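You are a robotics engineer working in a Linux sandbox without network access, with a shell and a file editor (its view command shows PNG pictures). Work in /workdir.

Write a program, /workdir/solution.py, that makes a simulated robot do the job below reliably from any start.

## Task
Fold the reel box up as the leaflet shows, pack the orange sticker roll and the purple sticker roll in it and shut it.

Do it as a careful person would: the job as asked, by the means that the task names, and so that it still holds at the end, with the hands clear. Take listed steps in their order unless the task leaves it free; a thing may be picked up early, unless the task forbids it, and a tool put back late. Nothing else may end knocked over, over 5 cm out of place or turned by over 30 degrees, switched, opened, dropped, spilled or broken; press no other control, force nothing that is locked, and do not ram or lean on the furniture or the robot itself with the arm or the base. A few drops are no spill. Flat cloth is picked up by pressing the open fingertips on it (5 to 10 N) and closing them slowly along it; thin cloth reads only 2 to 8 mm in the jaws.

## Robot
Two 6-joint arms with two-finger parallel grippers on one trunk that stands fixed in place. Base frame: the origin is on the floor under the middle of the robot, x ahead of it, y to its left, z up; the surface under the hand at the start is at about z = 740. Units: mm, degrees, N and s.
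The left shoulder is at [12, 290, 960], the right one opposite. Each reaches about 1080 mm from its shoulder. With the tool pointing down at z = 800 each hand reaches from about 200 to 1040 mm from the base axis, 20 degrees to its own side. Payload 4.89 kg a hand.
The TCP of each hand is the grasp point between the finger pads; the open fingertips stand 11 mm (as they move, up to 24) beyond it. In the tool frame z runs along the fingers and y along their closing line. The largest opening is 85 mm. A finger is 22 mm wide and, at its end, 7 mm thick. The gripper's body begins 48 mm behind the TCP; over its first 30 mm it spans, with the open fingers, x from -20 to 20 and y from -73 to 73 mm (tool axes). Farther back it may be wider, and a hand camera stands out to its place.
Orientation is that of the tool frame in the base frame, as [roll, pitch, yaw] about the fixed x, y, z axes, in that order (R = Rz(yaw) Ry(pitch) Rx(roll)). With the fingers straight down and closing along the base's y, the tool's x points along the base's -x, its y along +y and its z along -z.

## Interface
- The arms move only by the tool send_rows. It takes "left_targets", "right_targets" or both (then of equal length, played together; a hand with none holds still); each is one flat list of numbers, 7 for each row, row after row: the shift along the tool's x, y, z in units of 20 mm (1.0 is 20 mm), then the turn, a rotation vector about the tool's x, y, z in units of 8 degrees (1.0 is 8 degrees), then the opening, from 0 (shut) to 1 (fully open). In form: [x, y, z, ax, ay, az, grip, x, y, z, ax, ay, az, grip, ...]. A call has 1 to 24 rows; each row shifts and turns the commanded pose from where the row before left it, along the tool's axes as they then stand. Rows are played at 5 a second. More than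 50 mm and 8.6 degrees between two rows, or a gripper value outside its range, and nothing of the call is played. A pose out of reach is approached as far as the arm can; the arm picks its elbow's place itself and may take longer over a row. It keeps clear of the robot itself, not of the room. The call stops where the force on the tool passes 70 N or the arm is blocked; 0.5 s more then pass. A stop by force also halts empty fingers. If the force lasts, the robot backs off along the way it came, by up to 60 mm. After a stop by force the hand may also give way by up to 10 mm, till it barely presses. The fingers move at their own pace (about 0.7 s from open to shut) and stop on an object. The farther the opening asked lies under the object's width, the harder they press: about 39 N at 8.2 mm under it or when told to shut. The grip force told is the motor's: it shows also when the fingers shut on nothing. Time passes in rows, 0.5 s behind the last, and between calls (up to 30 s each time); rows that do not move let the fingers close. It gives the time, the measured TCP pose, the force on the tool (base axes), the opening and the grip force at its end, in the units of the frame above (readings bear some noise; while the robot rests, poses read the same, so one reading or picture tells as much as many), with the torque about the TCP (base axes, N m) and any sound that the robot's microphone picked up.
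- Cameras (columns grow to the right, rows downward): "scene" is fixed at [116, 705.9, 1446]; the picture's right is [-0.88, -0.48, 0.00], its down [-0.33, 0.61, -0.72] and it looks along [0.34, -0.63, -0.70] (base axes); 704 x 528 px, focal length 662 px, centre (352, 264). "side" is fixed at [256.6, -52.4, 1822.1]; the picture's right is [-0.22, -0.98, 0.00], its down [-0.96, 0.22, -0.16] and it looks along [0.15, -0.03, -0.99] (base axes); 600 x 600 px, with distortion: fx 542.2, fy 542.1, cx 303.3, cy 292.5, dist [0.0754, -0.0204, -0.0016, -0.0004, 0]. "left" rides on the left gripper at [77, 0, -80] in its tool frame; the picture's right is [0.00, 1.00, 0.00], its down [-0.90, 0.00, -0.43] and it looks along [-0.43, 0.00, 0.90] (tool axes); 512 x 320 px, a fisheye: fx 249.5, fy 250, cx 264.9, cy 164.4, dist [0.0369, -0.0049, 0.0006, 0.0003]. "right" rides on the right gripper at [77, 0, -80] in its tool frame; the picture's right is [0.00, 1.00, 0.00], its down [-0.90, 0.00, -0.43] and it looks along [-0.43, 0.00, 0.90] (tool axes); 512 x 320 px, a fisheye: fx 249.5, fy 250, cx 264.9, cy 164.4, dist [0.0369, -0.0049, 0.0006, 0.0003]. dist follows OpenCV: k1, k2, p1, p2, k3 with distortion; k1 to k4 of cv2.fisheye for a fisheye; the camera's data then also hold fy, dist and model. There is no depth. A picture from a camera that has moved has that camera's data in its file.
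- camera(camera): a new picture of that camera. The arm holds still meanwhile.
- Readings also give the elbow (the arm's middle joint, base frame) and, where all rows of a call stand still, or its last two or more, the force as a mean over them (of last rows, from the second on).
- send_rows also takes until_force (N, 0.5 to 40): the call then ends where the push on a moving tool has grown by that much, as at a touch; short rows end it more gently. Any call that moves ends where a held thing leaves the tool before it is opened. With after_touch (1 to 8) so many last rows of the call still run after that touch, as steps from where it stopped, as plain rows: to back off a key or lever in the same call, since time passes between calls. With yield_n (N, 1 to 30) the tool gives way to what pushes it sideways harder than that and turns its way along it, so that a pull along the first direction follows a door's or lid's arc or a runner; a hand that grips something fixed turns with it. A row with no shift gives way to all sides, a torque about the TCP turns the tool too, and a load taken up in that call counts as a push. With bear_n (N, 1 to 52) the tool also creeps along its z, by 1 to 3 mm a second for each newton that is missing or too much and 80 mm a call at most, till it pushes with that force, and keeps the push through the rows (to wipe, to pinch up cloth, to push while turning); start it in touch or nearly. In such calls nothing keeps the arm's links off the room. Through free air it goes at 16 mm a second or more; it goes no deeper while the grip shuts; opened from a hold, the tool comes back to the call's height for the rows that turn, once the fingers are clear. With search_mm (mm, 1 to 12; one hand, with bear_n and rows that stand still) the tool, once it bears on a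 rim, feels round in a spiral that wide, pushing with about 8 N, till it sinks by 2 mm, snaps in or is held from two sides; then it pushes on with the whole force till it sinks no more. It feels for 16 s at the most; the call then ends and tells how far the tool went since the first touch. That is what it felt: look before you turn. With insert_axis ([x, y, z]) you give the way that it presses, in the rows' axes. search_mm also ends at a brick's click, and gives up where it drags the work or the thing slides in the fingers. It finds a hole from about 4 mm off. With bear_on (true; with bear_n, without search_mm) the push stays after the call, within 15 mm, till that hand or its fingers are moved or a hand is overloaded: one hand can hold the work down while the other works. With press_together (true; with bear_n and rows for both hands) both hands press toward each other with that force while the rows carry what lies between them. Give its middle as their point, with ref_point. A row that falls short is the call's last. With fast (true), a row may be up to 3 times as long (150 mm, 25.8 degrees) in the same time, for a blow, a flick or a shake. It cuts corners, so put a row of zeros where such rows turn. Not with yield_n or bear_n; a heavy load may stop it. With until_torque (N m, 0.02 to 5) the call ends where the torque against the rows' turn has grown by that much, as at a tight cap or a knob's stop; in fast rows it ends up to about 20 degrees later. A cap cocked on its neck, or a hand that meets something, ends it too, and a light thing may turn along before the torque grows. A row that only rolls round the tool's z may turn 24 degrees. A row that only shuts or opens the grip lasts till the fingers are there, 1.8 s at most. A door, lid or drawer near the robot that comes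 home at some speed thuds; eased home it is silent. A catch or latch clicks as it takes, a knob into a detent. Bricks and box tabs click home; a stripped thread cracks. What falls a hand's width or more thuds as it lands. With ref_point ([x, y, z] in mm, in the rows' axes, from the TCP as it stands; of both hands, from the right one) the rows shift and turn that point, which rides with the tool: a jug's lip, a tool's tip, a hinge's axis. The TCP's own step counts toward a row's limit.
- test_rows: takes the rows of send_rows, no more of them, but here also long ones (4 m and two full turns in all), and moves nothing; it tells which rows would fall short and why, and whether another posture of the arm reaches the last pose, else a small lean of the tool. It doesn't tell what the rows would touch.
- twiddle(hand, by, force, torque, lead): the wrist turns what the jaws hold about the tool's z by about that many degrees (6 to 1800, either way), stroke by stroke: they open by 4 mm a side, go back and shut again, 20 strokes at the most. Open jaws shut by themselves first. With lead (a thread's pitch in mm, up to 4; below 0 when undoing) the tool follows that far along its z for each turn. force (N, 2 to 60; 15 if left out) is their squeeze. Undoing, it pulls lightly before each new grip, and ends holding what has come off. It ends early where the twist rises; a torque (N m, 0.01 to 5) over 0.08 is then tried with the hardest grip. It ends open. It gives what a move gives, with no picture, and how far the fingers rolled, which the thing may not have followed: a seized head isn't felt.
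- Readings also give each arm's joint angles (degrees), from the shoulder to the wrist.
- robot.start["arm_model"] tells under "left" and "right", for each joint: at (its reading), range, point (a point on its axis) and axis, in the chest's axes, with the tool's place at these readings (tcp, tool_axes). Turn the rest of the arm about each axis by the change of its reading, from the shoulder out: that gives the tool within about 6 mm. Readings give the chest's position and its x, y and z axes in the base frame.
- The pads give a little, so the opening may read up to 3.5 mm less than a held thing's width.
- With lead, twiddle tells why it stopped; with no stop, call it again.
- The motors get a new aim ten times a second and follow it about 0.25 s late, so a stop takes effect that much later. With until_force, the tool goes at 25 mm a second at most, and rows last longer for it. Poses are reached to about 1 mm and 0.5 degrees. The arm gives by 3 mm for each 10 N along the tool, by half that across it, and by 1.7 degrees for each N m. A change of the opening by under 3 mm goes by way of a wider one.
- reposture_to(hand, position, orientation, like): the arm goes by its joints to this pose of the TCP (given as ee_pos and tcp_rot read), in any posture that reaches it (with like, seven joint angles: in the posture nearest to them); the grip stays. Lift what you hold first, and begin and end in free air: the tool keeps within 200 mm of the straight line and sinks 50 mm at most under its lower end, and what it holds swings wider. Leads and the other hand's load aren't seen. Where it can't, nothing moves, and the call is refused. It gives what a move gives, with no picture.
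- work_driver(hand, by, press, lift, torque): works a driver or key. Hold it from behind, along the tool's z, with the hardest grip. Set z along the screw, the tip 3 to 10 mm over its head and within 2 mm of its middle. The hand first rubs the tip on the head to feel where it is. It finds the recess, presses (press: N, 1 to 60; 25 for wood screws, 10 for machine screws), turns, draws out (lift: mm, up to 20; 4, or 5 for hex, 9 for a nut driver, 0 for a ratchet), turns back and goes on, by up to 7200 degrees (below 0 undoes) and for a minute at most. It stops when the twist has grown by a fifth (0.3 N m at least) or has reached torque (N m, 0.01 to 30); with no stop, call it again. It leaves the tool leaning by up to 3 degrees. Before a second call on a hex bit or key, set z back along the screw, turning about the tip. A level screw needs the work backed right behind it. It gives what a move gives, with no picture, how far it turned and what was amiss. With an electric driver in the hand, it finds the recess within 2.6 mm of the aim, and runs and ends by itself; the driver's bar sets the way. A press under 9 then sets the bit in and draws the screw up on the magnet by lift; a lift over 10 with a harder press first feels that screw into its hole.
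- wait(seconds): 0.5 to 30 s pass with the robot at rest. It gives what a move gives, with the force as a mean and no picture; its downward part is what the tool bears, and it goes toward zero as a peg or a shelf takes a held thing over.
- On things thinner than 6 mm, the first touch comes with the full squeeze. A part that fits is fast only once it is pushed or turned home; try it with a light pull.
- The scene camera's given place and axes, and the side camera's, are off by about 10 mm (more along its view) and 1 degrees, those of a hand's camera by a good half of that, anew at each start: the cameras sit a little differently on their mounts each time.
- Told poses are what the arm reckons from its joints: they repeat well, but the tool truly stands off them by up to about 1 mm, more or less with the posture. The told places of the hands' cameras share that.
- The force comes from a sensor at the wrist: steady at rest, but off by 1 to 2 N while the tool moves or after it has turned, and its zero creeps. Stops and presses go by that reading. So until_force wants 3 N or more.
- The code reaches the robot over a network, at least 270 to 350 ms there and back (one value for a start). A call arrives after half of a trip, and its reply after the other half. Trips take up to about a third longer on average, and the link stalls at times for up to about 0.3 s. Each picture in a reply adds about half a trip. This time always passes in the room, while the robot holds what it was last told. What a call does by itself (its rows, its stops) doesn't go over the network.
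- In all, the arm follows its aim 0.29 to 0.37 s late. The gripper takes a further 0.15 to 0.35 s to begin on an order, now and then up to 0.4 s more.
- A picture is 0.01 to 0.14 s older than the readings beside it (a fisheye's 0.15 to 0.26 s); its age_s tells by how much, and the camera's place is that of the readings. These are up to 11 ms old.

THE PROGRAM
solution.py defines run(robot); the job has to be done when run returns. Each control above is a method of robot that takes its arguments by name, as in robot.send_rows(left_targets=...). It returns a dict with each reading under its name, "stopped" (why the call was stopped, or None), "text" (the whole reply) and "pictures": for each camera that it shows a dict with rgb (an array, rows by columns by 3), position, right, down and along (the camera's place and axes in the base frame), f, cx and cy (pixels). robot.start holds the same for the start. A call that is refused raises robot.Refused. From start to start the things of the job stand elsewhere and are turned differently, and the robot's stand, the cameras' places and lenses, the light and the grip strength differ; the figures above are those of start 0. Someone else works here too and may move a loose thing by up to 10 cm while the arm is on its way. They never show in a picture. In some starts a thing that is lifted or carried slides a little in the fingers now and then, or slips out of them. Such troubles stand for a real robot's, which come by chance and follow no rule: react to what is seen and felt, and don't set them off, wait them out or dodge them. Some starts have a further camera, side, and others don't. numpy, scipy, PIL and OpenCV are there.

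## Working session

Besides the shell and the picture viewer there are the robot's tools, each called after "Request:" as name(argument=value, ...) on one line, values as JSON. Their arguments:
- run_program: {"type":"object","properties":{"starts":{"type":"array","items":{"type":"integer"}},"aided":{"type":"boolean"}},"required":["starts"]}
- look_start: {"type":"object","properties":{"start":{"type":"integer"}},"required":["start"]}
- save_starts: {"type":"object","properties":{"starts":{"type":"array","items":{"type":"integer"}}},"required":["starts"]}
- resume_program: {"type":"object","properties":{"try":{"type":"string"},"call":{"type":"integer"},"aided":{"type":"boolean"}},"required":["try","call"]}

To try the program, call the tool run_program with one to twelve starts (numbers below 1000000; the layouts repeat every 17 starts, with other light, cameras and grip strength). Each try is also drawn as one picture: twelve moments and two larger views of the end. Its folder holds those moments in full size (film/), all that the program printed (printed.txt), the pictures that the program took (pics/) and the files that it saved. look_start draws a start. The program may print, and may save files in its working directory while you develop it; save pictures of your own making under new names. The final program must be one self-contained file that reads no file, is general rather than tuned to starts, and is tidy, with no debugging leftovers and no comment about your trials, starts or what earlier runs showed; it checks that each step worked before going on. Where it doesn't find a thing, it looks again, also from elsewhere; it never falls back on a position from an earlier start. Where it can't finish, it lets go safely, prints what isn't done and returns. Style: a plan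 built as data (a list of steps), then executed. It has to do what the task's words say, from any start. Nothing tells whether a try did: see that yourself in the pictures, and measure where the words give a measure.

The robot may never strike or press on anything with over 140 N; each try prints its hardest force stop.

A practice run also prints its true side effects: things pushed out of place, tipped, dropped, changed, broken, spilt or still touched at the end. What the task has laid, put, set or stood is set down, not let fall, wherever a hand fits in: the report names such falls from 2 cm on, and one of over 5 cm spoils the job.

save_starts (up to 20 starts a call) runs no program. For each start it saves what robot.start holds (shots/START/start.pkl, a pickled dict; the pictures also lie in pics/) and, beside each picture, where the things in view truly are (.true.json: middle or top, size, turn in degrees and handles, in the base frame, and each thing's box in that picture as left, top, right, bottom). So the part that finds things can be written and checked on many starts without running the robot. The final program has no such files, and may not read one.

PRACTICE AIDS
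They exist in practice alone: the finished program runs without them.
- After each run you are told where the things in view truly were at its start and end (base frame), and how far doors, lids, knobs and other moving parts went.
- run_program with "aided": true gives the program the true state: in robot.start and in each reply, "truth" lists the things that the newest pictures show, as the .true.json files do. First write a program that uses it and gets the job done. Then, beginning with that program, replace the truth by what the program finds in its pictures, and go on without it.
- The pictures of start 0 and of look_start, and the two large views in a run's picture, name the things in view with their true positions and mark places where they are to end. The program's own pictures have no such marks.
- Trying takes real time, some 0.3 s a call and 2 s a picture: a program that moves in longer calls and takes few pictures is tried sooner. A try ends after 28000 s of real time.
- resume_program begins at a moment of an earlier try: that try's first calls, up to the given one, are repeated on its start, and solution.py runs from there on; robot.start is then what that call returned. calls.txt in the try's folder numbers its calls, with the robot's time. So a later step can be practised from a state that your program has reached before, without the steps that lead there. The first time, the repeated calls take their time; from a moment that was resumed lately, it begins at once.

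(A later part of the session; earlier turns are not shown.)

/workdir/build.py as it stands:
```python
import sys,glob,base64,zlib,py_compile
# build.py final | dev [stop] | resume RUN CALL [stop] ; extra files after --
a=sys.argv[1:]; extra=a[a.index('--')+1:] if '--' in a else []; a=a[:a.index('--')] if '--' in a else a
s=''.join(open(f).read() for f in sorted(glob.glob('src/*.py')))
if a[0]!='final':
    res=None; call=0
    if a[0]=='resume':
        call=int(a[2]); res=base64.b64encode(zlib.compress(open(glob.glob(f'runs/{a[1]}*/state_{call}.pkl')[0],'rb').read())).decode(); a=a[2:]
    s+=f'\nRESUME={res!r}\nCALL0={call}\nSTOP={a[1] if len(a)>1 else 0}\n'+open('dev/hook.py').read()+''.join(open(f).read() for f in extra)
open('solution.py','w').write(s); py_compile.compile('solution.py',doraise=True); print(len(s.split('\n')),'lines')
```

```bash
cd /workdir && cat src/e_job.py
```

```text
# --------------------------------------------------------------------------- job

Stance = namedtuple("Stance", "role tip along camera_side opening", defaults=(DOWN, TO_ROBOT, 0.0))
Step = namedtuple("Step", "stage name act details ways folds", defaults=((), (), {}))
SIGN = {"far": 1, "near": -1}
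OTHER = {"lid": "front", "front": "lid"}
OWN_SIDE = {"lid": TO_LID, "front": TO_FRONT}
OVERVIEW = {"lid": (0, 200, 280), "front": (0, -100, 280)}
SURVEYS = [[(650, 260, -160), (360, 260, -160)], [(560, 450, 0), (450, 50, -330)]]
SURVEY_HEIGHT, HOVER = 380, 90


def hover_over(height):
    return max(height + 20, HOVER)


def spread_over(places, mirror, local):
    """Where a direction of the box frame points for each of many places of the box."""
    cos, sin = cs(places[:, 2])
    x, y, z = mirror * local[0], local[1], local[2]
    return np.column_stack([cos * x - sin * y, sin * x + cos * y, np.full(len(places), z)])


def points_over(places, mirror, local):
    return spread_over(places, mirror, local) + places * (1, 1, 0) + (0, 0, TABLE)


class Job:
    """What is known of the table, the box and the rolls, and the moves that all steps share."""

    def __init__(self, robot):
        self.arms = Arms(robot)
        self.cameras = {hand: Camera() for hand in HANDS}
        self.box, self.room = Box((0, 0, 0)), None
        self.rolls, self.packed, self.tried = {}, set(), Counter()

    def views(self, hands=HANDS):
        return [View(self.arms.picture(hand), self.cameras[hand]) for hand in hands]

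    def move(self, step=40, swing=8, **paths):
        """Play paths that are given by the hands' roles."""
        self.arms.move({self.box.hands[role]: path for role, path in paths.items()}, step, swing)

    def force(self, role):
        return self.arms.force(self.box.hands[role]) @ self.box.axes

    def rise(self, height, hands=HANDS):
        lifts = {hand: TABLE + height - tip_of(self.arms.aim[hand])[2] for hand in hands}
        paths = {hand: [self.arms.shifted(hand, (0, 0, lift))] for hand, lift in lifts.items() if lift > 5}
        if paths:
            self.arms.move(paths)

    # looking

    def survey(self, rows):
        """Pictures of the whole table from high above."""
        self.rise(SURVEY_HEIGHT - 80)
        views = []
        for x, *ys in rows:
            self.arms.travel({hand: [tool_pose((x, y, TABLE + SURVEY_HEIGHT), opening=FULL)]
                              for hand, y in zip(HANDS, ys)})
            views += self.views()
        return views

    def overview(self, camera_side=None):
        """Pictures of the box from above its two ends."""
        self.arms.travel({
            hand: [tool_pose(within_reach(hand, self.box.point(OVERVIEW[role])), DOWN,
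                             self.box.axes @ OWN_SIDE[role] if camera_side is None else camera_side, FULL)]
            for role, hand in self.box.hands.items()})
        return self.views()

    def note_rolls(self, views):
        """Take down where the rolls in these pictures lie; tell which they are."""
        found = {colour: find_roll(views, colour, self.room) for colour in views[0].rolls}
        found = {colour: spot for colour, spot in found.items() if spot is not None}
        self.rolls.update(found)
        return found

    def look(self, expected=None):
        """Find the box afresh; measure the creases for which a new angle is expected."""
        expected = expected or {}
        for search in (None, None, *SURVEYS):
            if search:
                views = self.survey(search)
                self.box = find_box(views, self.box, Room(views), 60)
            views = self.overview()
            box, agreement = measure(views, self.box.folded(expected), list(expected))
            if agreement < 0.93 and expected:
                box, agreement = max((box, agreement), measure(views, self.box, list(expected)),
                                     key=lambda fit: fit[1])
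            if agreement > 0.75:
                self.box = box
                self.note_rolls(views)
                return
            self.box = self.box.at(climb(lambda place: overlap(views, box.at(place)),
                                         self.box.place, (32, 32, 8), rounds=5)[0])
        raise Trouble("the box does not look as it should")

    def glance(self, role):
        """Make sure from close by that the box still lies where it was seen."""
        views = self.views([self.box.hands[role]])
        box, agreement = fit_edges(views, self.box, trust=5)
        if agreement < 0.6:
            box = box.at(climb(lambda place: overlap(views, box.at(place)), box.place, (24, 24, 6))[0])
        if np.linalg.norm((box.place - self.box.place) * (1, 1, 2)) > 7:
            raise Trouble("the box has moved")

    # making room

    def roll_gap(self, points):
        gaps = [np.linalg.norm(points[..., :2] - spot, axis=-1) - ROLL_RADIUS
                for colour, spot in self.rolls.items() if colour not in self.packed]
        return np.minimum.reduce([np.full(points.shape[:-1], 999.0), *gaps])

    def placed(self, places, stance):
        """A stance's hand, and its fingertip and directions for each of many places of the box."""
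        side, _, along = tool_pose(*stance[1:]).axes.T
        return (self.box.hands[stance.role], points_over(places, self.box.mirror, stance.tip),
                *(spread_over(places, self.box.mirror, way) for way in (along, side)))

    def stance_margin(self, places, stance):
        """How much room and reach a stance has to spare, for each of many places of the box."""
        (hand, tips, along, _), height = self.placed(places, stance), stance.tip[2]
        margins = [reach_margin(hand, tips, along) - 12,
                   reach_margin(hand, tips + (0, 0, hover_over(height) - height), along) - 12,
                   look_up(self.room.clear, tips) - 50]
        if height < 35:
            margins.append(self.roll_gap(tips) - 16)
        if height < 5:
            margins.append(look_up(self.room.inside, tips))
        return np.minimum.reduce(margins)

    def way_margin(self, places, way):
        """The least margin of a way's stances and of the gap between the two arms."""
        holder = arm_line(*self.placed(places, way[1]))
        gaps = [arm_gap(arm_line(*self.placed(places, stance)), holder) for stance in (way[0], *way[2:])]
        return np.min([self.stance_margin(places, stance) for stance in way] + gaps, axis=0)

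    def margin(self, step, places=None):
        places = self.box.place[None] if places is None else places
        return np.maximum.reduce([self.way_margin(places, way) for way in step.ways])

    def box_gap(self, places):
        """How far the box keeps from rolls and obstacles over all these places."""
        rim = self.box.local(self.box.rim()[0])[::3]
        points = np.array([self.box.at(place).point(rim) for place in places])
        return np.minimum(self.roll_gap(points), look_up(self.room.clear, points)).min()

    def handles(self):
        """The stances in which a hand can pinch a side that stands up."""
        return [Stance(role, (sign * (SIDE_X + 30 * cos), 0, 30), (-sign * cos, 0, -sin), OWN_SIDE[role], 26)
                for side, sign in SIGN.items() if self.box.folds[f"{side} side"] > 75
                for cos, sin in [cs(self.box.folds[f"{side} side"])] for role in OTHER]

    def best_move(self, steps, spare):
        """The handle and the place, with a free way to it, at which most steps ahead have room."""
        places = self.box.place + np.mgrid[-240:241:10, -240:241:10, -45:46:5].reshape(3, -1).T
        places = places[(self.box.mirror * cs(places[:, 2])[0] > 0.4) & (look_up(self.room.inside, places) > 90)]
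        handles = [handle for handle in self.handles() if self.stance_margin(self.box.place[None], handle) > -8]
        if not handles:
            return None, self.box.place
        grips = np.array([self.stance_margin(places, handle) for handle in handles])
        margins = np.minimum.accumulate([self.margin(steps[0], places) - spare]
                                        + [self.margin(step, places) for step in steps[1:] if step.ways])
        effort = np.linalg.norm((places - self.box.place) * (1, 1, 3), axis=1)
        merit = (np.clip(margins + 4, 0, 16).sum(axis=0) + 4 * np.minimum(margins[0], 12) - effort / 30
                 + 20 * np.minimum(grips.max(axis=0), 0))
        least_gap = min(self.box_gap([self.box.place]) - 2, 12)
        for i in np.argsort(-merit)[:4000]:
            if self.box_gap([places[i]]) >= least_gap and \
                    self.box_gap(np.linspace(self.box.place, places[i], 9)) >= least_gap:
                return handles[np.argmax(np.minimum(grips[:, i], 30))], places[i]
        return None, self.box.place

    def make_room(self, steps, spare):
        """Move the box to a better place if the next step has not this much room to spare where it lies."""
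        for _ in range(3):
            here = self.margin(steps[0])
            if here >= spare:
                return
            handle, place = self.best_move(steps, spare)
            if handle is None or self.margin(steps[0], place[None]) < here + 3:
                return
            self.slide(handle, place)

    def slide(self, handle, place):
        """Pinch a side and draw the box along the table."""
        def poses(places, opening):
            return {handle.role: [self.box.at(spot).tool(*handle[1:4], opening) for spot in places]}

        self.stand_aside(OTHER[handle.role], (self.box.place[1], place[1]))
        self.take_stances([handle])
        self.move(**poses([self.box.place] * 5, 0))
        self.move(12, 3, **poses(np.linspace(self.box.place, place, 5), 0))
        self.box = self.box.at(place)
        self.move(**poses([place] * 5, handle.opening))
        self.rise(HOVER)
        self.look()

    def stand_aside(self, role, busy_ys):
        hand = self.box.hands[role]
        y = max(busy_ys) + 300 if hand == "left" else max(min(busy_ys) - 300, -430)
        self.arms.travel({hand: [tool_pose(within_reach(hand, np.array([480, y, TABLE + 320])), opening=FULL)]})

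    # beginning and ending a step

    def take_stances(self, stances):
        """Hover, check on the box, then lower the hands, feeling for anything in their way."""
        def poses(height):
            return {self.box.hands[role]: [self.box.tool((x, y, height(z)), *rest)]
                    for role, (x, y, z), *rest in stances}

        if not self.arms.travel(poses(hover_over)):
            raise Trouble("a hand cannot reach its place")
        self.glance(stances[0].role)
        if self.arms.move(poses(lambda z: z + 20), until_force=8):
            raise Trouble("something lies under a hand")
        self.arms.move(poses(lambda z: z), step=6)

    def bear_down(self, role, force):
        """Make a hand that presses on the box do so with about this force."""
        hand = self.box.hands[role]
        sunk = self.arms.tip(hand)[2] - tip_of(self.arms.aim[hand])[2]
        lift = np.clip(sunk * (1 - force / max(self.arms.force(hand)[2], 10)), -10, 10)
        self.move(6, **{role: [self.arms.shifted(hand, (0, 0, lift))]})

    def perform(self, steps, spare):
        """Do the first of these steps and check the folds that it is to make."""
        step = steps[0]
        if not step.ways:
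            return step.act(self, *step.details)
        self.make_room(steps, spare)
        way = max(step.ways, key=lambda way: min(self.way_margin(self.box.place[None], way)[0], 25)
                  - 10 * self.tried[way])
        self.tried[way] += 1
        self.take_stances(way[:2])
        step.act(self, way[0], *step.details)
        self.rise(HOVER)
        self.look({name: expected for name, (_, expected, _) in step.folds.items()})
        for name, (least, _, most) in step.folds.items():
            if not least <= self.box.folds[name] <= most:
                raise Trouble(f"the {name} stands at {self.box.folds[name]:.0f} degrees")

    def let_go(self):
        """Set down whatever a hand carries, open the fingers a little and lift the hands clear."""
        arms = self.arms
        for hand in filter(arms.holds, HANDS):
            width, height = arms.width(hand), arms.tip(hand)[2] - TABLE
            with suppress(Trouble):
                if width > ROLL_RADIUS:
                    arms.move({hand: [arms.shifted(hand, (0, 0, -height))]}, step=3, until_force=4)
            with suppress(Trouble):
                arms.release(hand, min(width + 12, FULL), 70)
        for _ in range(3):
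            with suppress(Trouble):
                return self.rise(SURVEY_HEIGHT - 120)
```

```bash
cd /workdir && cat src/f_skills.py src/g_pack.py
```

```text
# ----------------------------------------------------------------------- folding

FINGER, EDGE_PRESS, LEAST_SLOPE = 11.0, 20.0, 42.0


def find_things(job):
    """Map the table, find the blank and the rolls, and learn how the cameras sit."""
    views = []
    for rows in SURVEYS:
        views += job.survey(rows)
        job.room = Room(views)
        job.box, _ = fit_edges(views, find_box(views, job.box, job.room), reaches=(14, 10))
        if len(job.note_rolls(views)) == 2:
            break
    for azimuth in (110, 180, 250):
        views += job.overview((*cs(azimuth), 0))
    job.box, agreement = fit_edges(views, job.box, (), list(job.cameras.values()), (14, 10, 6, 3, 3))
    if agreement < 0.8:
        raise Trouble("the blank is not clearly seen")
    job.room = Room(views)
    job.room.mark_obstacles(job.box)
    job.note_rolls(views)


def feel_table(job, worker):
    """Lower the fingertip gently till it touches the table; give the height at which it does."""
    def lower(height):
        job.move(**{worker.role: [job.box.tool((*worker.tip[:2], height), *worker[2:])]})

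    idle = job.force(worker.role)[2]
    for height in np.arange(1, -5, -1.0):
        lower(height)
        if job.force(worker.role)[2] - idle > 1.8:
            break
    level = job.arms.tip(job.box.hands[worker.role])[2] - TABLE
    if level > 2.2:
        raise Trouble("the fingertip has landed on the card")
    lower(level + 0.3)
    return level


def lift_edge(job, worker, out, pose, top):
    """Press the fingertip against a flat panel's edge and take the edge up by friction, to the angle top.

    pose gives the tool for an angle of the panel and a depth of the press.  Tells whether
    the edge has stayed on the finger, and how far the press has pushed the box.
    """
    role, idle, press = worker.role, job.force(worker.role), -1.0

    def load():
        return (job.force(role) - idle) @ out

    job.bear_down(OTHER[role], 45)
    while press < 15 and load() < EDGE_PRESS - 3:
        press += min((EDGE_PRESS - load()) / 2.5, 3.5)
        job.move(2, **{role: [pose(0, press)]})
    pushed = (tip_of(pose(0, 0)) - job.arms.tip(job.box.hands[role])) @ job.box.axes @ out
    job.move(**{role: [pose(angle, press) for angle in (*range(6, top + 1, 6), *[top] * 4)]})
    return load() > 2.5, max(pushed, 0)


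def fold_side(job, worker, side):
    """Lift a side by its edge, get under it, fold it well past upright and hold it there."""
    role, crease = worker.role, SIDE_X

    def finger(gap, height):
        return job.box.tool((SIGN[side] * (crease + FINGER + gap), 0, height), DOWN, worker.camera_side)

    def on_edge(angle, press):
        cos, sin = cs(angle)
        return finger((WALL - press) * cos, level + (WALL - 4) * sin)

    def under_edge(angle):
        cos, sin = cs(angle)
        return finger((WALL - 3) * cos + HALF_CARD * sin, max((WALL - 5) * sin - 2, level + 1.5))

    def on_face(angle):
        cos, sin = cs(angle)
        return finger((WALL if angle < 90 else WALL - 6) * cos + HALF_CARD * sin,
                      (WALL - 6) * sin + HALF_CARD * (1 - cos))

    level = feel_table(job, worker)
    for _ in range(3 if job.box.folds[f"{side} side"] < 14 else 0):
        lifted, pushed = lift_edge(job, worker, (SIGN[side], 0, 0), on_edge, 54)
        crease -= 0.8 * pushed
        job.move(**{role: [finger(WALL / 2, WALL + 4), finger(WALL + 8, WALL), finger(WALL + 8, 12)]})
        job.move(3, **{role: [finger(WALL + 5, level + 1.5)]})
        if lifted:
            break
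    job.move(**{role: [under_edge(angle) for angle in range(0, 49, 8)]
                + [on_face(angle) for angle in np.linspace(60, 167, 14)]})
    job.arms.wait(10)
    job.move(**{role: [on_face(angle) for angle in np.linspace(140, 50, 6)] + [finger(40, HOVER)]})


def ear_spot(side, end, angle):
    """Where the fingertip goes to hold an ear at that angle."""
    cos, sin = cs(angle)
    outward = -40 * sin + HALF_CARD * cos + FINGER * np.clip(3 * cos, -1, 1)
    return SIGN[side] * (SIDE_X + 2 + outward), end * (EAR_Y + 40 * cos + HALF_CARD * sin + 12), 25


def fold_ear(job, worker, side, end):
    """Sweep an ear round, well past square, and hold it there."""
    def sweep(*angles):
        return [job.box.tool(ear_spot(side, end, angle)) for angle in np.linspace(*angles)]

    job.move(**{worker.role: sweep(-30, 160, 16)})
    job.arms.wait(3)
    job.move(**{worker.role: sweep(160, 100, 4) + [job.box.tool((*ear_spot(side, end, 100)[:2], HOVER))]})


def square_side(job, worker, side):
    """Push a side upright, which folding its ears has leant outward."""
    def finger(gap):
        return job.box.tool((SIGN[side] * (SIDE_X + HALF_CARD + FINGER + gap), 0, worker.tip[2]))

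    job.move(8, **{worker.role: [finger(-2)] * 6 + [finger(15)]})


def at_wall_edge(side, end, angle, press=0.0, level=0.0):
    """A fingertip at a side edge of the front or the back wall, leaning out of the wall's way as that rises."""
    cos, sin = cs(angle)
    return (side * (SIDE_X + FINGER - press), end * (BACK_Y + 41 * cos), level + 41 * sin), (0, end * angle / 300, -1)


def lift_wall(job, worker, top):
    """Lift the front or the back wall by one of its side edges, where it cannot buckle."""
    side, end = np.sign(worker.tip[:2])

    def on_edge(angle, press):
        return job.box.tool(*at_wall_edge(side, end, angle, press, level))

    level = feel_table(job, worker)
    lift_edge(job, worker, (side, 0, 0), on_edge, top)
    job.move(10, **{worker.role: [on_edge(top, -40)]})


def raise_front(job, worker):
    """Get the finger under the front strip's end, fold the wall up and the strip in over it."""
    def finger(gap, height):
        return job.box.tool((0, FRONT_Y - FINGER - gap, height), DOWN, TO_FRONT)

    def under_end(angle):
        cos, sin = cs(angle)
        return finger(93 * cos + HALF_CARD * sin, 93 * sin - np.interp(angle, [50, 90], [15, 24]))

    job.move(12, front=[finger(96, worker.tip[2])] + [under_end(angle) for angle in range(20, 101, 10)]
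             + [finger(-25, 60), finger(-25, 52)])
    job.arms.wait(5)
    job.move(front=[finger(0, 70), finger(30, 70), finger(70, 70), finger(80, 120)])


def astride(outer_y, inner_z, lean, opening=33):
    """Open fingers astride the front wall, by the outer tip's y and the inner tip's height."""
    cos, sin = cs(lean)
    return (0, outer_y + opening * cos / 2, inner_z - opening * sin / 2), (0, sin, -cos), TO_ROBOT, opening


def roll_over(job, worker):
    """Turn the inner wall down over the ears, pinch it to the wall and press its tabs home."""
    def poses(*rows):
        return [job.box.tool(*astride(*row)) for row in rows]

    def on_top(height, opening=0):
        return job.box.tool((0, WALL_TOP_Y, height), opening=opening)

    clicks = job.arms.clicks
    job.move(10, front=poses((-170, 68, 20), (-130, 78, 20), (-105, 72, 20), (-90, 62, 20), (-82, 54, 20)))
    job.move(4, 4, front=poses((-81, 45, 15), (-81, 38, 8), (-81, 30, 0), (-81, 8, 0)))
    job.move(front=[pose for opening in (26, 20, 14) for pose in poses((-81, 8, 0, opening)) * 4]
             + [on_top(8, 4)] * 5)
    job.arms.wait(2)
    job.move(front=[on_top(8, 30)] * 5)
    job.move(20, front=[on_top(70, 30)] + [on_top(70)] * 5 + [on_top(55)])
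    job.move(2, front=[on_top(41)])
    job.arms.wait(3)
    if job.arms.clicks == clicks and job.arms.tip(job.box.hands["front"])[2] > TABLE + 52:
        raise Trouble("the tabs have not gone home")


def on_lid(tip, along, wall=38, lid=0):
    """A place and a direction in the lid's frame (x, from its hinge outward, off its inner face), in the box's."""
    axes = turn((1, 0, 0), wall + lid)
    return tuple((0, BACK_Y + WALL * cs(wall)[0], HALF_CARD + WALL * cs(wall)[1]) + axes @ tip), tuple(axes @ along)


def at_flap(wall, bend, opening, depth=12, lid=0):
    """Fingers over the flap, bent by that much, their tips at that depth from its crease."""
    cos, sin = cs(bend)
    return *on_lid((0, LID + depth * cos, depth * sin), (0, -cos, -sin), wall, lid), TO_ROBOT, opening


def pinch_flap(job, depth):
    """Slip the lid hand's fingers over the flap from its end and shut them, that far from its crease."""
    wall, lid, flap = (job.box.folds[name] for name in ("back wall", "lid", "flap"))
    bend = max(flap, LEAST_SLOPE - wall - lid) if depth > 0 else 0
    end, _ = on_lid((0, LID + FLAP * cs(flap)[0], FLAP * cs(flap)[1]), DOWN, wall, lid)
    along = np.array(at_flap(wall, bend, 0, depth, lid)[1])
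    job.move(lid=[job.box.tool(end - along * gap, along, opening=40) for gap in (40, 10)])
    job.move(8, lid=[job.box.tool(*at_flap(wall, bend, opening, depth, lid)) for opening in [40] + [0] * 7])
    if job.arms.width(job.box.hands["lid"]) < 1:
        raise Trouble("the fingers have missed the flap")
    return wall + lid * LID / (WALL + LID)


def release_flap(job):
    job.arms.release(job.box.hands["lid"], 40, 85)


def raise_back(job, worker):
    """Pinch the flap and draw the lid up, taut, so that the back wall's crease takes the fold."""
    def poses(walls, depth):
        return [job.box.tool(*at_flap(wall, max(LEAST_SLOPE - wall, 15), 0, depth)) for wall in walls]

    start = pinch_flap(job, 12)
    job.move(15, lid=poses(np.linspace(start + 10, 92, 9), 14))
    job.arms.wait(5)
    job.move(15, lid=poses((80, 70, 60, 50), 12))
    release_flap(job)


def by_wing(side, gap, height, *folds):
    """Shut fingers beside a wing, their inner edge that far out from its crease and that high over the lid."""
    return *on_lid((SIGN[side] * (WING_X + 7 + gap), 78, height), (-0.17 * SIGN[side], 0, -1), *folds), TO_FRONT


def fold_wing(job, worker, side):
    """Hold the lid by its end; sweep a wing round, well past square, and hold it there."""
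    def finger(gap, height):
        return job.box.tool(*by_wing(side, gap, height, job.box.folds["back wall"], job.box.folds["lid"]))

    def on_wing(angle):
        cos, sin = cs(angle)
        gap, height = np.interp(angle, [0, 90], [-5, 0]), np.interp(angle, [0, 60, 100, 150], [-22, -7, -6, -2])
        return finger((WING if angle < 90 else WING - 8) * cos + HALF_CARD * sin + gap,
                      (WING - 8) * sin - HALF_CARD * cos + height)

    pinch_flap(job, -20)
    job.move(front=[finger(WING + 15, -24)])
    job.move(6, front=[on_wing(angle) for angle in np.linspace(0, 168, 22)])
    job.arms.wait(8)
    job.move(front=[on_wing(angle) for angle in np.linspace(140, 50, 6)] + [finger(WING, 90)])
    release_flap(job)


def fold_flap(job, worker):
    """Pinch the flap and turn it about its crease, the lid held taut."""
    def poses(*bends):
        return [job.box.tool(*at_flap(wall, bend, 0, 13)) for bend in np.linspace(*bends)]

    wall = pinch_flap(job, 13)
    job.move(lid=poses(15, 95, 11))
    job.arms.wait(4)
    job.move(lid=poses(85, 55, 4))
    release_flap(job)


def behind_lid(slope, radius=78, lean=38, wall=90, gap=0):
    """Shut fingers on the lid's outer face, the lid at that slope and the back wall at that angle."""
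    (cos, sin), (tilt_cos, tilt_sin) = cs(slope), cs(slope + lean)
    off, up = HALF_CARD + FINGER * abs(tilt_sin) + gap, radius + FINGER * tilt_cos
    tip = (0, BACK_Y + WALL * cs(wall)[0] + up * cos + off * sin,
           HALF_CARD + WALL * cs(wall)[1] + up * sin - off * cos)
    return tip, (0, -cs(lean)[1], -cs(lean)[0]), TO_LID


def over_hinge(slope, gap=0, tilt=9, opening=FULL):
    """Open fingers, one on the lid at that slope and one that far behind the back wall.

    With another tilt or opening the finger on the lid stays where it is.
    """
    (cos, sin), (lean_cos, lean_sin) = cs(slope), cs(180 - slope + tilt)
    radius = (FULL * cs(189 - slope)[0] + HALF_CARD * (sin - 1) - gap) / -cos
    tip = (0, BACK_Y + radius * cos + HALF_CARD * sin + opening / 2 * lean_cos,
           WALL + HALF_CARD * (1 - cos) + radius * sin - opening / 2 * lean_sin)
    return tip, (0, -lean_sin, -lean_cos), TO_ROBOT, opening


def push_lid_over(job):
    """Push the lid over from behind; then spread the fingers, so that one of them backs the box."""
    def poses(stance, *rows):
        return [job.box.tool(*stance(*row)) for row in rows]

    wall = min(job.box.folds["back wall"], 45)
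    slope = min(wall + job.box.folds["lid"], 50)
    job.move(lid=poses(behind_lid, (slope, 140, 45, wall, 35), (slope, 80, 45, wall, 15)))
    job.move(10, 5, lid=poses(behind_lid, (55, 80, 45, 50), (75, 80, 40, 68), (100, 76, 38, 88),
                              (115, 70), (130, 66), (142, 66)))
    job.move(lid=poses(over_hinge, (142, 5, 0, 0), *((142, 5, -6, opening) for opening in range(0, 86, 5))))
    job.move(5, 3, lid=poses(over_hinge, (142, 5), (146, 3)))


def shut(job, worker):
    """Push the lid over, bend the flap in, guide it behind the front wall and press the lid down."""
    def press(*slopes):
        return [job.box.tool(*over_hinge(slope)) for slope in slopes]

    def guide(y, z):
        return job.box.tool((0, y, z), (0, cs(15)[1], -cs(15)[0]), TO_FRONT)

    def on_flap(slope, angle, depth, gap=0):
        (cos, sin), (flap_cos, flap_sin), off = cs(slope), cs(slope + angle), HALF_CARD + gap
        return guide(BACK_Y + LID * cos + depth * flap_cos + off * flap_sin - FINGER * cs(15)[0],
                     WALL + HALF_CARD + LID * sin + depth * flap_sin - off * flap_cos - FINGER * cs(15)[1])

    push_lid_over(job)
    job.move(front=[guide(WALL_TOP_Y, 58), guide(-130, 60), guide(-130, 130)])
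    job.move(4, lid=press(152), front=[on_flap(152, 35, 32, 15)])
    job.move(6, front=[on_flap(152, angle, depth) for angle, depth in ((65, 32), (75, 31), (90, 29), (108, 27))])
    job.move(4, front=[on_flap(slope, 108, 26) for slope in (157, 162, 166)] + [guide(y, 56) for y in (-76, -78, -80)],
             lid=press(157, 162, 166, 169, 172, 174))
    job.move(10, front=[guide(-90, 60), guide(-130, 90)])
    job.move(2, lid=press(178, 181.3))
    job.arms.wait(2)
    job.move(lid=[job.box.tool(*over_hinge(170, 15))])


# ----------------------------------------------------------------------- packing

GRASP_OPENING, GRASP_HEIGHT, LOW_CARRY, HIGH_CARRY = 76, 4, 32, 70
ROLL_LIMITS, KEPT_FREE = (34, 18), (-28, -12)


def roll_pose(spot, height, azimuth, lean, opening):
    """The pose that holds a roll at spot with the fingertips at that height over the table."""
    side = np.array([*cs(azimuth), 0])
    along = DOWN - side * np.tan(np.radians(lean))
    tip = np.array([*spot, TABLE + height]) + side * (GRASP_HEIGHT - ROLL_HEIGHT / 2) * np.tan(np.radians(lean))
    return tool_pose(tip, along, side, 2 * ROLL_RADIUS)._replace(opening=opening)


def choose_grasp(job, colour):
    """The hand, azimuth and lean that leave the fingers and the hand most room at a roll."""
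    spot, rim = job.rolls[colour], job.box.rim()[0]
    others = [other for name, other in job.rolls.items() if name != colour]
    lean = 12 if look_up(job.room.clear, spot) < 130 else 0
    fingers = [(x, y, 15) for x in (-11, 11) for y in (-50, 50)]
    body = [(0, -73, -50), (0, 73, -50), (100, -30, -80), (100, 30, -80), (-70, -30, -85), (-70, 30, -85)]

    def merit(grasp):
        hand, azimuth = grasp
        pose = roll_pose(spot, GRASP_HEIGHT, azimuth, lean, GRASP_OPENING)
        low, high = (pose.place + np.array(points) @ pose.axes.T for points in (fingers, body))
        gaps = [25, look_up(job.room.clear, np.vstack([low, high])).min(),
                np.linalg.norm(np.vstack([low, high])[:, None] - rim, axis=2).min(),
                *(np.linalg.norm(low[:, :2] - other, axis=1).min() - ROLL_RADIUS for other in others)]
        reach = reach_margin(hand, np.array([*spot, TABLE + HOVER]), pose.axes[:, 2])
        return (min(gaps) + 2 * min(reach, 12) - abs(azimuth - 180) / 40
                - np.linalg.norm(spot - SHOULDER[hand]) / 100)

    return *max(((hand, azimuth) for hand in HANDS for azimuth in range(105, 256, 15)), key=merit), lean


def seek_roll(job, colour):
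    if colour not in job.rolls and not any(colour in job.note_rolls(job.survey(rows)) for rows in SURVEYS):
        raise Trouble(f"the {colour} roll is not in sight")


def spot_in_box(job, colour):
    return job.box.local(np.array([*job.rolls[colour], TABLE]))[:2]


def free_spot(taken):
    """The spot on the box's floor that is clearest of a roll at taken, the wings and the flap; and by how much."""
    spots = np.mgrid[-34:35, -18:19].reshape(2, -1).T
    gaps = np.minimum(np.min(ROLL_LIMITS - np.abs(spots), axis=1),
                      np.linalg.norm(spots - taken, axis=1) - 2 * ROLL_RADIUS)
    return spots[np.argmax(gaps)], gaps.max()


def stowed(job, colour):
    """Whether a roll is seen in the box, out of the lid's way and leaving room for one that is still to come."""
    if colour not in job.rolls:
        return False
    spot = spot_in_box(job, colour)
    return np.all(np.abs(spot) < np.add(ROLL_LIMITS, (2, 17))) and (job.packed - {colour} or free_spot(spot)[1] > 2)


def pick_roll(job, colour):
    """Hover over a roll, following it till it is seen to lie under the hand, then grip it."""
    arms = job.arms

    def pose(height, opening):
        return roll_pose(spot, height, azimuth, lean, opening)

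    def lies_under(*heights):
        if not arms.travel({hand: [pose(height, width) for height in heights]}):
            raise Trouble(f"the {colour} roll is out of reach")
        del job.rolls[colour]
        if colour not in job.note_rolls(job.views([hand])):
            raise Trouble(f"the {colour} roll is gone")
        return np.linalg.norm(job.rolls[colour] - spot) < 15

    for _ in range(3):
        spot, (hand, azimuth, lean) = job.rolls[colour], choose_grasp(job, colour)
        role = "lid" if hand == job.box.hands["lid"] else "front"
        width = GRASP_OPENING - 10 * (np.abs(spot_in_box(job, colour)).max() < SIDE_X)
        job.rise(280)
        job.stand_aside(OTHER[role], (spot[1], job.box.place[1]))
        if lies_under(280, 150):
            spot = job.rolls[colour]
            if lies_under(60):
                break
    else:
        raise Trouble(f"the {colour} roll does not stay in its place")
    spot = job.rolls.pop(colour)
    if arms.move({hand: [pose(55, width), pose(GRASP_HEIGHT, width)]}, until_force=6):
        raise Trouble("something lies under a finger")
    arms.move({hand: [pose(GRASP_HEIGHT, 0)] * 7})
    if abs(arms.width(hand) - 2 * ROLL_RADIUS) > 7:
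        raise Trouble(f"the fingers have missed the {colour} roll")
    return role, spot, azimuth, lean


def carry_path(start, goal):
    """Spots and heights that lead from start round the lid and over a wall to goal (box frame)."""
    x, y = start
    path = [(x, y, LOW_CARRY if max(abs(x), abs(y)) > 140 else HIGH_CARRY)]
    if y > 50 and np.hypot(x, y) > 80:
        x = np.copysign(max(abs(x), 170), x)
        path += [(x, y, LOW_CARRY), (x, 0, LOW_CARRY)]
        y = 0
    scale = min(140 / max(abs(x), abs(y), 1), 1)
    return path + [(x * scale, y * scale, path[-1][2]), (x * scale, y * scale, HIGH_CARRY), (*goal, HIGH_CARRY)]


def carry_in(job, colour, goal):
    """Carry a roll low to the box and set it down on the box's floor."""
    role, spot, azimuth, lean = pick_roll(job, colour)
    arms, box, hand = job.arms, job.box, job.box.hands[role]
    square = np.degrees(np.arctan2(*(box.axes @ TO_ROBOT)[1::-1]))

    def pose(x, y, height, heading=square):
        return roll_pose(box.point((x, y, 0))[:2], height, heading, lean, 0)

    path = carry_path(box.local(np.array([*spot, TABLE]))[:2], goal)
    floor = GRASP_HEIGHT + 2 * HALF_CARD
    arms.move({hand: [pose(*point, azimuth) for point in path[:-1]] + [pose(*path[-1])]}, step=25, swing=6)
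    arms.wait(0.5)
    try:
        if arms.astray(hand):
            raise Trouble("the box is out of reach")
        job.glance(role)
        if arms.move({hand: [pose(*goal, floor + 14)]}, until_force=5):
            raise Trouble(f"the {colour} roll meets something in the box")
    except Trouble:
        arms.move({hand: [pose(*goal, HIGH_CARRY)] + [pose(*point[:2], HIGH_CARRY, azimuth)
                                                      for point in path[-2::-1]]}, step=25)
        raise
    arms.move({hand: [pose(*goal, floor - 2)]}, step=2, until_force=4)
    arms.move({hand: [arms.shifted(hand, opening=2 * ROLL_RADIUS + 10)] * 5})
    job.rise(150, [hand])


def pack(job, *colours):
    """Put these rolls into the box, unless they are seen to lie well in it already."""
    for colour in colours:
        seek_roll(job, colour)
        if not stowed(job, colour):
            job.packed.discard(colour)
            carry_in(job, colour, free_spot(spot_in_box(job, *job.packed) if job.packed else KEPT_FREE)[0])
            job.look()
            if not stowed(job, colour):
                raise Trouble(f"the {colour} roll does not lie well in the box")
        job.packed.add(colour)
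```

```bash
cd /workdir && cat dev/hook.py; ls dev runs | tail -40; cat sm.sh; cat /tmp/ed.py
```

```text
# ---- development hook
import traceback as _tb, pickle as _pk, json as _js
_print=print
def print(*a):
    with open('log.txt','a') as f: _print(*a,file=f)
    if str(a[0]).startswith(('Trouble','Not done','The box')): _print(*a)
np.set_printoptions(precision=1,suppress=True,linewidth=200)
class _Proxy:
    def __init__(s,r): s.r=r; s.start=r.start; s.Refused=r.Refused; s.T={}; s.n=CALL0; s.t=0; s.note(r.start); s.n=CALL0
    def note(s,r):
        s.n+=1; s.t=r.get('t',s.t)
        for a in r.get('truth') or []: s.T[a['name'].replace('reel box ','')]=a
        odd=[l[:200] for l in r.get('text','').split('\n') if l and not l.startswith(('stops so far','taken','left_','right_','chest','t:','left joints','right joints'))]
        if odd and r is not s.start: print('   TEXT',s.n,s.t,odd)
        return r
    def __getattr__(s,k): return lambda **kw:s.note(getattr(s.r,k)(**kw))
def _truth(job,name):
    m={'far':'right','near':'left'} if job.box.mirror>0 else {'far':'left','near':'right'}
    n=' '.join(m.get(w,w) for w in name.split()).replace('wing','lid wing').replace('flap','lid flap')
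    return job.arms.robot.T.get(n,{}).get('now',np.nan)
def _wrap():
    look,slide,perform,fit,meas=Job.look,Job.slide,Job.perform,fit_edges,measure
    def measure2(v,b,c):
        r=meas(v,b,c); _S['q']=r[1]
        if r[1]<.9: print('   low agreement',round(r[1],2),r[0].place,{k:round(r[0].folds[k]) for k in c})
        return r
    globals()['measure']=measure2
    def look2(s,c={}):
        look(s,c); b=s.arms.robot.T.get('reel box'); e=s.box.place-[*b['centre'][:2],b['yaw']] if b else ''
        print(f"  look q{_S['q']:.2f}",s.box.place,e,*[f"{''.join(w[0] for w in k.split())}={s.box.folds[k]:.0f}/{_truth(s,k):.0f}" for k in c])
    def slide2(s,h,p): print('  slide',h.role,round(h.tip[0]),s.box.place,'->',p); slide(s,h,p)
    def perform2(s,steps,*a):
        r=s.arms.robot; i=_S['n']-len(steps)
        print(f'# {i} {steps[0].name} call {r.n} t {r.t:.0f}', s.margin(steps[0]).round() if steps[0].ways else '')
        if i: _pk.dump(dict(i=i,todo=[x.name for x in steps],place=s.box.place,folds=s.box.folds,rolls=s.rolls,packed=s.packed,cams={h:vars(c) for h,c in s.cameras.items()},aim={h:tuple(p) for h,p in s.arms.aim.items()},clear=np.uint8(np.minimum(s.room.clear,250)),inside=np.int8(np.clip(s.room.inside,-120,120))),open(f'state_{r.n}.pkl','wb'))
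        perform(s,steps,*a)
    def glance2(s,role):
        def fit2(*a,**k):
            r=fit(*a,**k); print(f'  glance q{r[1]:.2f}',r[0].place-s.box.place); return r
        globals()['fit_edges']=fit2
        try: glance(s,role)
        finally: globals()['fit_edges']=fit
    glance=Job.glance; note=Job.note_rolls
    def note2(s,v):
        old=dict(s.rolls); f=note(s,v)
        for c,p in f.items():
            if c not in old and s.box.folds['flap']>20: print('  roll',c,spot_in_box(s,c))
            elif c in old and np.linalg.norm(p-old[c])>20 and c not in s.packed: print('  roll',c,'jumped',old[c],p)
        return f
    Job.note_rolls=note2
    Job.look,Job.slide,Job.perform,Job.glance=look2,slide2,perform2,glance2
    if RESUME:
        import base64,zlib
        st=_pk.loads(zlib.decompress(base64.b64decode(RESUME))); init=Job.__init__
        def init2(s,r):
            init(s,r); s.box=Box(st['place'],st['folds']); s.rolls=st['rolls']; s.packed=set(st['packed'])
            for h in HANDS: vars(s.cameras[h]).update(st['cams'][h]); s.arms.aim[h]=Pose(*st['aim'][h])
            s.room=Room.__new__(Room); s.room.clear=np.float32(st['clear']); s.room.inside=np.float32(st['inside'])
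        Job.__init__=init2
    if STOP: del PLAN[STOP:]
    _S['n']=len(PLAN)
    if 'FROM' in globals(): del PLAN[:FROM]
    elif RESUME: PLAN[:]=[x for x in PLAN if x.name in st['todo']] if 'todo' in st else PLAN[st['i']+(st['i']>9):]
_S={}; _run=run
def run(robot):
    _wrap()
    try: _run(_Proxy(robot))
    except Exception: print('Trouble: crash',_tb.format_exc()[-900:])
048_start30
048_start31
048_start33
049_start25
050_start0
051_start13
052_start25
053_start25
054_start34
054_start39
054_start40
054_start43
054_start48
055_start40
056_start13
057_start34
057_start38
057_start39
057_start40
057_start45
058_start38
058_start39
058_start40
058_start45
058_start51
058_start53
059_start53
060_start53
060_start54
060_start57
060_start58
060_start59
060_start61
060_start63
060_start64
061_start53
062_start53
063_start53
064_start53
065_start53
#!/bin/bash
# one line per step
for d in runs/$1*; do echo $d; python3 - $d/log.txt <<'PY'
import sys,re
out=[]
for l in open(sys.argv[1]):
    l=re.sub(r'\s+',' ',l).strip()
    if l.startswith('Done'): continue
    if l.startswith('#'):
        m=re.match(r'# (\d+) (.*) call (\d+) t (\d+) ?(.*)',l); w=[x for x in m[2].split() if x not in('the','fold','up','in','and')]
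        out.append(f"{' '.join(w[:3])} @{m[3]} {m[5].replace('.','')}")
    elif l.startswith('glance'):
        q=float(l[8:12])
        if q<.8: out[-1]+=' |'+l
    elif l.startswith('look'):
        m=re.match(r'look q(\S+) (\[.*?\]) ?(\[.*?\])?(.*)',l); e=max(abs(float(v)) for v in m[3][1:-1].split()) if m[3] else 0
        out[-1]+=(f' q{m[1]}' if float(m[1])<.9 else '')+(f' ERR{m[3]}' if 2<e<358 else '')+(m[4].replace('/nan','') or ' '+m[2])
    elif 'as much as was asked' in l: out[-1]+=' touch'
    elif 'heard' in l: out[-1]+=' '+l[l.index('heard'):-2]
    else: out[-1]+=' |'+re.sub(r"Trouble with '.*?'",'TROUBLE',l)[:170]
print('\n'.join(out))
PY
done
def edit(f,*pairs):
    f='/workdir/src/'+f; s=open(f).read()
    for a,b in zip(pairs[::2],pairs[1::2]):
        assert s.count(a)==1,(s.count(a),a)
        s=s.replace(a,b)
    open(f,'w').write(s)
def section(f,start,end,new):
    f='/workdir/src/'+f; s=open(f).read(); a=s.index(start); b=s.index(end,a) if end else len(s)
    open(f,'w').write(s[:a]+new+s[b:])
```

```bash
cd /workdir && python3 build.py resume 060_start53 343
```

```text
1496 lines
```

Request:
resume_program(try="060_start53", call=343, aided=true)

```text
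start 53: the program ran to its end; ended at 782 s after 23 calls; force stops 0; side effects: none; picture: runs/066_start53/film.png
truly, at the start (base frame, mm): reel box middle [644.0, 143.0, 741.0], turned 30.0 degrees; sticker roll middle [796.0, -81.0, 750.0], turned -159.0 degrees; reel box inside top [644.0, 144.0, 743.0], turned 30.0 degrees; sticker roll middle [866.0, -169.0, 750.0], turned 114.0 degrees; reel box back wall middle [593.0, 232.0, 741.0], turned to -0.0 degrees (shut 90.0, open 0.0); reel box lid middle [544.0, 317.0, 741.0], turned to -0.0 degrees (shut 90.0, open 0.0); reel box left back ear middle [508.0, 183.0, 741.0], turned to 0.0 degrees (shut 90.0, open 0.0); reel box left lid wing middle [466.0, 276.0, 741.0], turned to 0.0 degrees (shut 90.0, open 0.0); reel box right back ear middle [678.0, 281.0, 741.0], turned to 0.0 degrees (shut 90.0, open 0.0); reel box right lid wing middle [618.0, 364.0, 741.0], turned to 0.0 degrees (shut 90.0, open 0.0); reel box lid flap middle [497.0, 398.0, 741.0], turned to 0.0 degrees (shut 90.0, open 0.0); reel box left side middle [560.0, 94.0, 741.0], turned to -0.0 degrees (shut 90.0, open 0.0); reel box right side middle [729.0, 192.0, 741.0], turned to -0.0 degrees (shut 90.0, open 0.0); reel box front wall middle [696.0, 54.0, 741.0], turned to -0.0 degrees (shut 90.0, open 0.0); reel box left front ear middle [612.0, 3.0, 741.0], turned to -0.0 degrees (shut 90.0, open 0.0); reel box right front ear middle [782.0, 101.0, 741.0], turned to -0.0 degrees (shut 90.0, open 0.0)
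truly, at the end (base frame, mm): reel box middle [583.0, 94.0, 741.0], turned 22.0 degrees; sticker roll middle [604.0, 116.0, 753.0], turned -138.0 degrees; reel box inside top [583.0, 96.0, 743.0], turned 22.0 degrees; sticker roll middle [563.0, 71.0, 753.0], turned 135.0 degrees; reel box wall top middle [612.0, 23.0, 790.0], turned to 86.9 degrees (shut 90.0, open 0.0); reel box lid middle [581.0, 101.0, 788.0], turned to 93.5 degrees (shut 90.0, open 0.0); reel box lid flap middle [608.0, 31.0, 768.0], turned to 86.2 degrees (shut 90.0, open 0.0); reel box front wall middle [613.0, 20.0, 766.0], turned to 89.4 degrees (shut 90.0, open 0.0); reel box inner wall middle [610.0, 27.0, 766.0], turned to 92.2 degrees (shut 90.0, open 0.0); reel box left lid wing middle [519.0, 73.0, 770.0], turned to 97.4 degrees (shut 90.0, open 0.0); reel box right lid wing middle [644.0, 123.0, 770.0], turned to 97.4 degrees (shut 90.0, open 0.0); reel box back wall middle [554.0, 169.0, 766.0], turned to 87.5 degrees (shut 90.0, open 0.0); reel box left side middle [515.0, 67.0, 766.0], turned to 90.1 degrees (shut 90.0, open 0.0); reel box right side middle [652.0, 121.0, 766.0], turned to 91.5 degrees (shut 90.0, open 0.0); reel box left back ear middle [512.0, 147.0, 765.0], turned to 89.4 degrees (shut 90.0, open 0.0); reel box right back ear middle [598.0, 182.0, 765.0], turned to 89.5 degrees (shut 90.0, open 0.0)
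truly, parts that move: reel box back wall turns from 90 (shut) to 0 (open) degrees: -0 at the start, -0 to 90.6 on the way, 87.5 at the end; reel box lid turns from 90 (shut) to 0 (open) degrees: -0 at the start, -0.1 to 93.5 on the way, 93.5 at the end; reel box left back ear turns from 90 (shut) to 0 (open) degrees: 0 at the start, 0 to 92.2 on the way, 89.4 at the end; reel box left lid wing turns from 90 (shut) to 0 (open) degrees: 0 at the start, 0 to 97.7 on the way, 97.4 at the end; reel box right back ear turns from 90 (shut) to 0 (open) degrees: 0 at the start, 0 to 90.1 on the way, 89.5 at the end; reel box right lid wing turns from 90 (shut) to 0 (open) degrees: 0 at the start, 0 to 97.6 on the way, 97.4 at the end; reel box lid flap turns from 90 (shut) to 0 (open) degrees: 0 at the start, 0 to 100.6 on the way, 86.2 at the end; reel box left side turns from 90 (shut) to 0 (open) degrees: -0 at the start, -0 to 90.1 on the way, 90.1 at the end
The box is folded, packed and shut.
```

View /workdir/runs/066_start53/film.png

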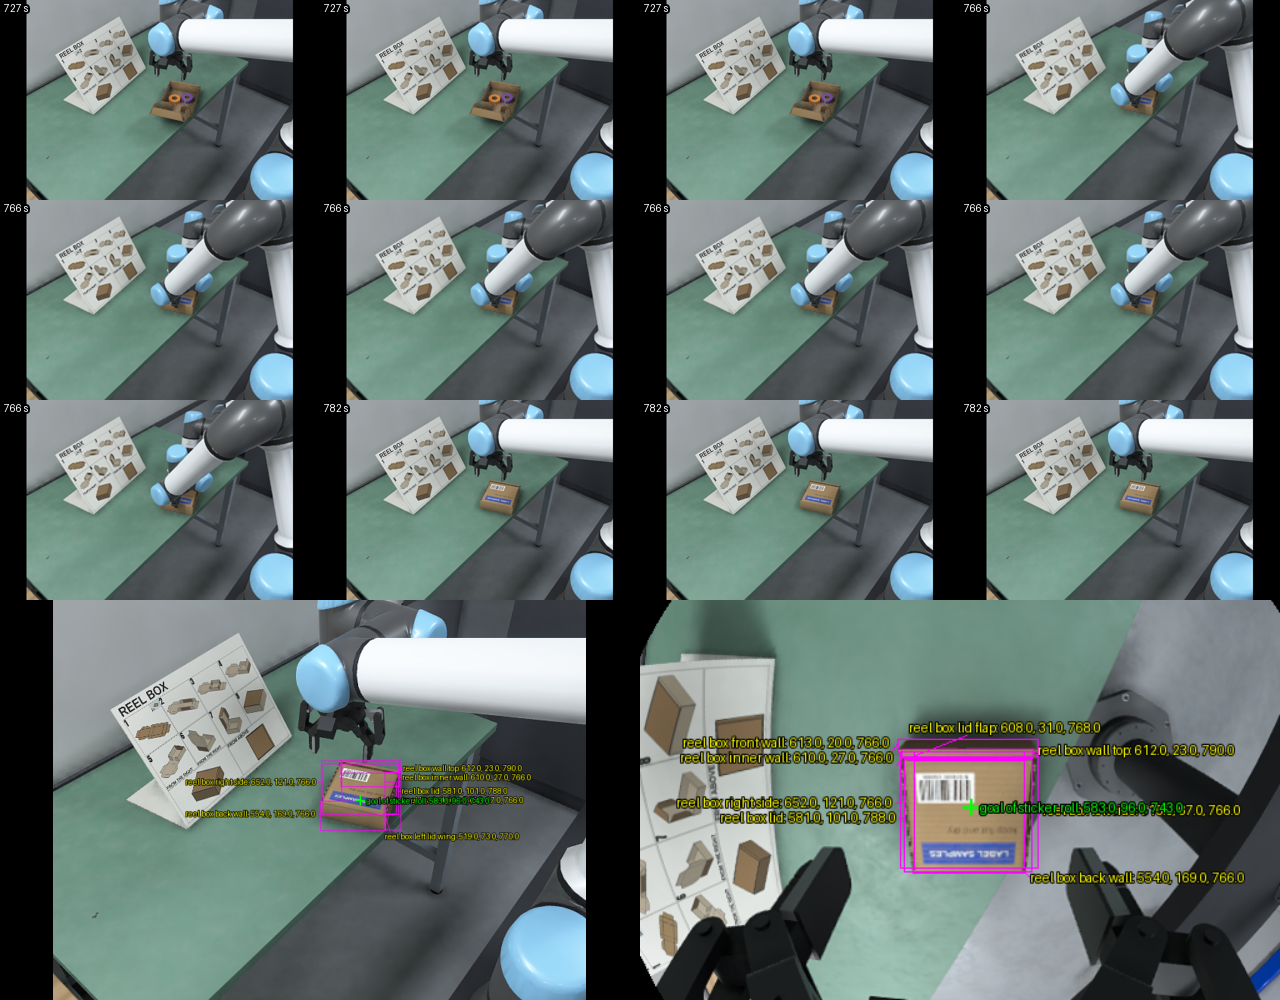

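```bash
cd /workdir && cat runs/066_start53/log.txt; awk 'length>120' src/*.py
```

```text
# 20 shut the lid call 343 t 728 [78.]
  glance q0.86 [ 1.2 -3.2  0.2]
  look q0.99 [583.4  93.7  21.3] [ 0.4 -0.3 -0.7] bw=88/88 l=87/94 f=67/86
Done: shut the lid
The box is folded, packed and shut.
```

```bash
cd /workdir && python3 build.py dev && rm -rf src_v3 && cp -r src src_v3
```

```text
1496 lines
```

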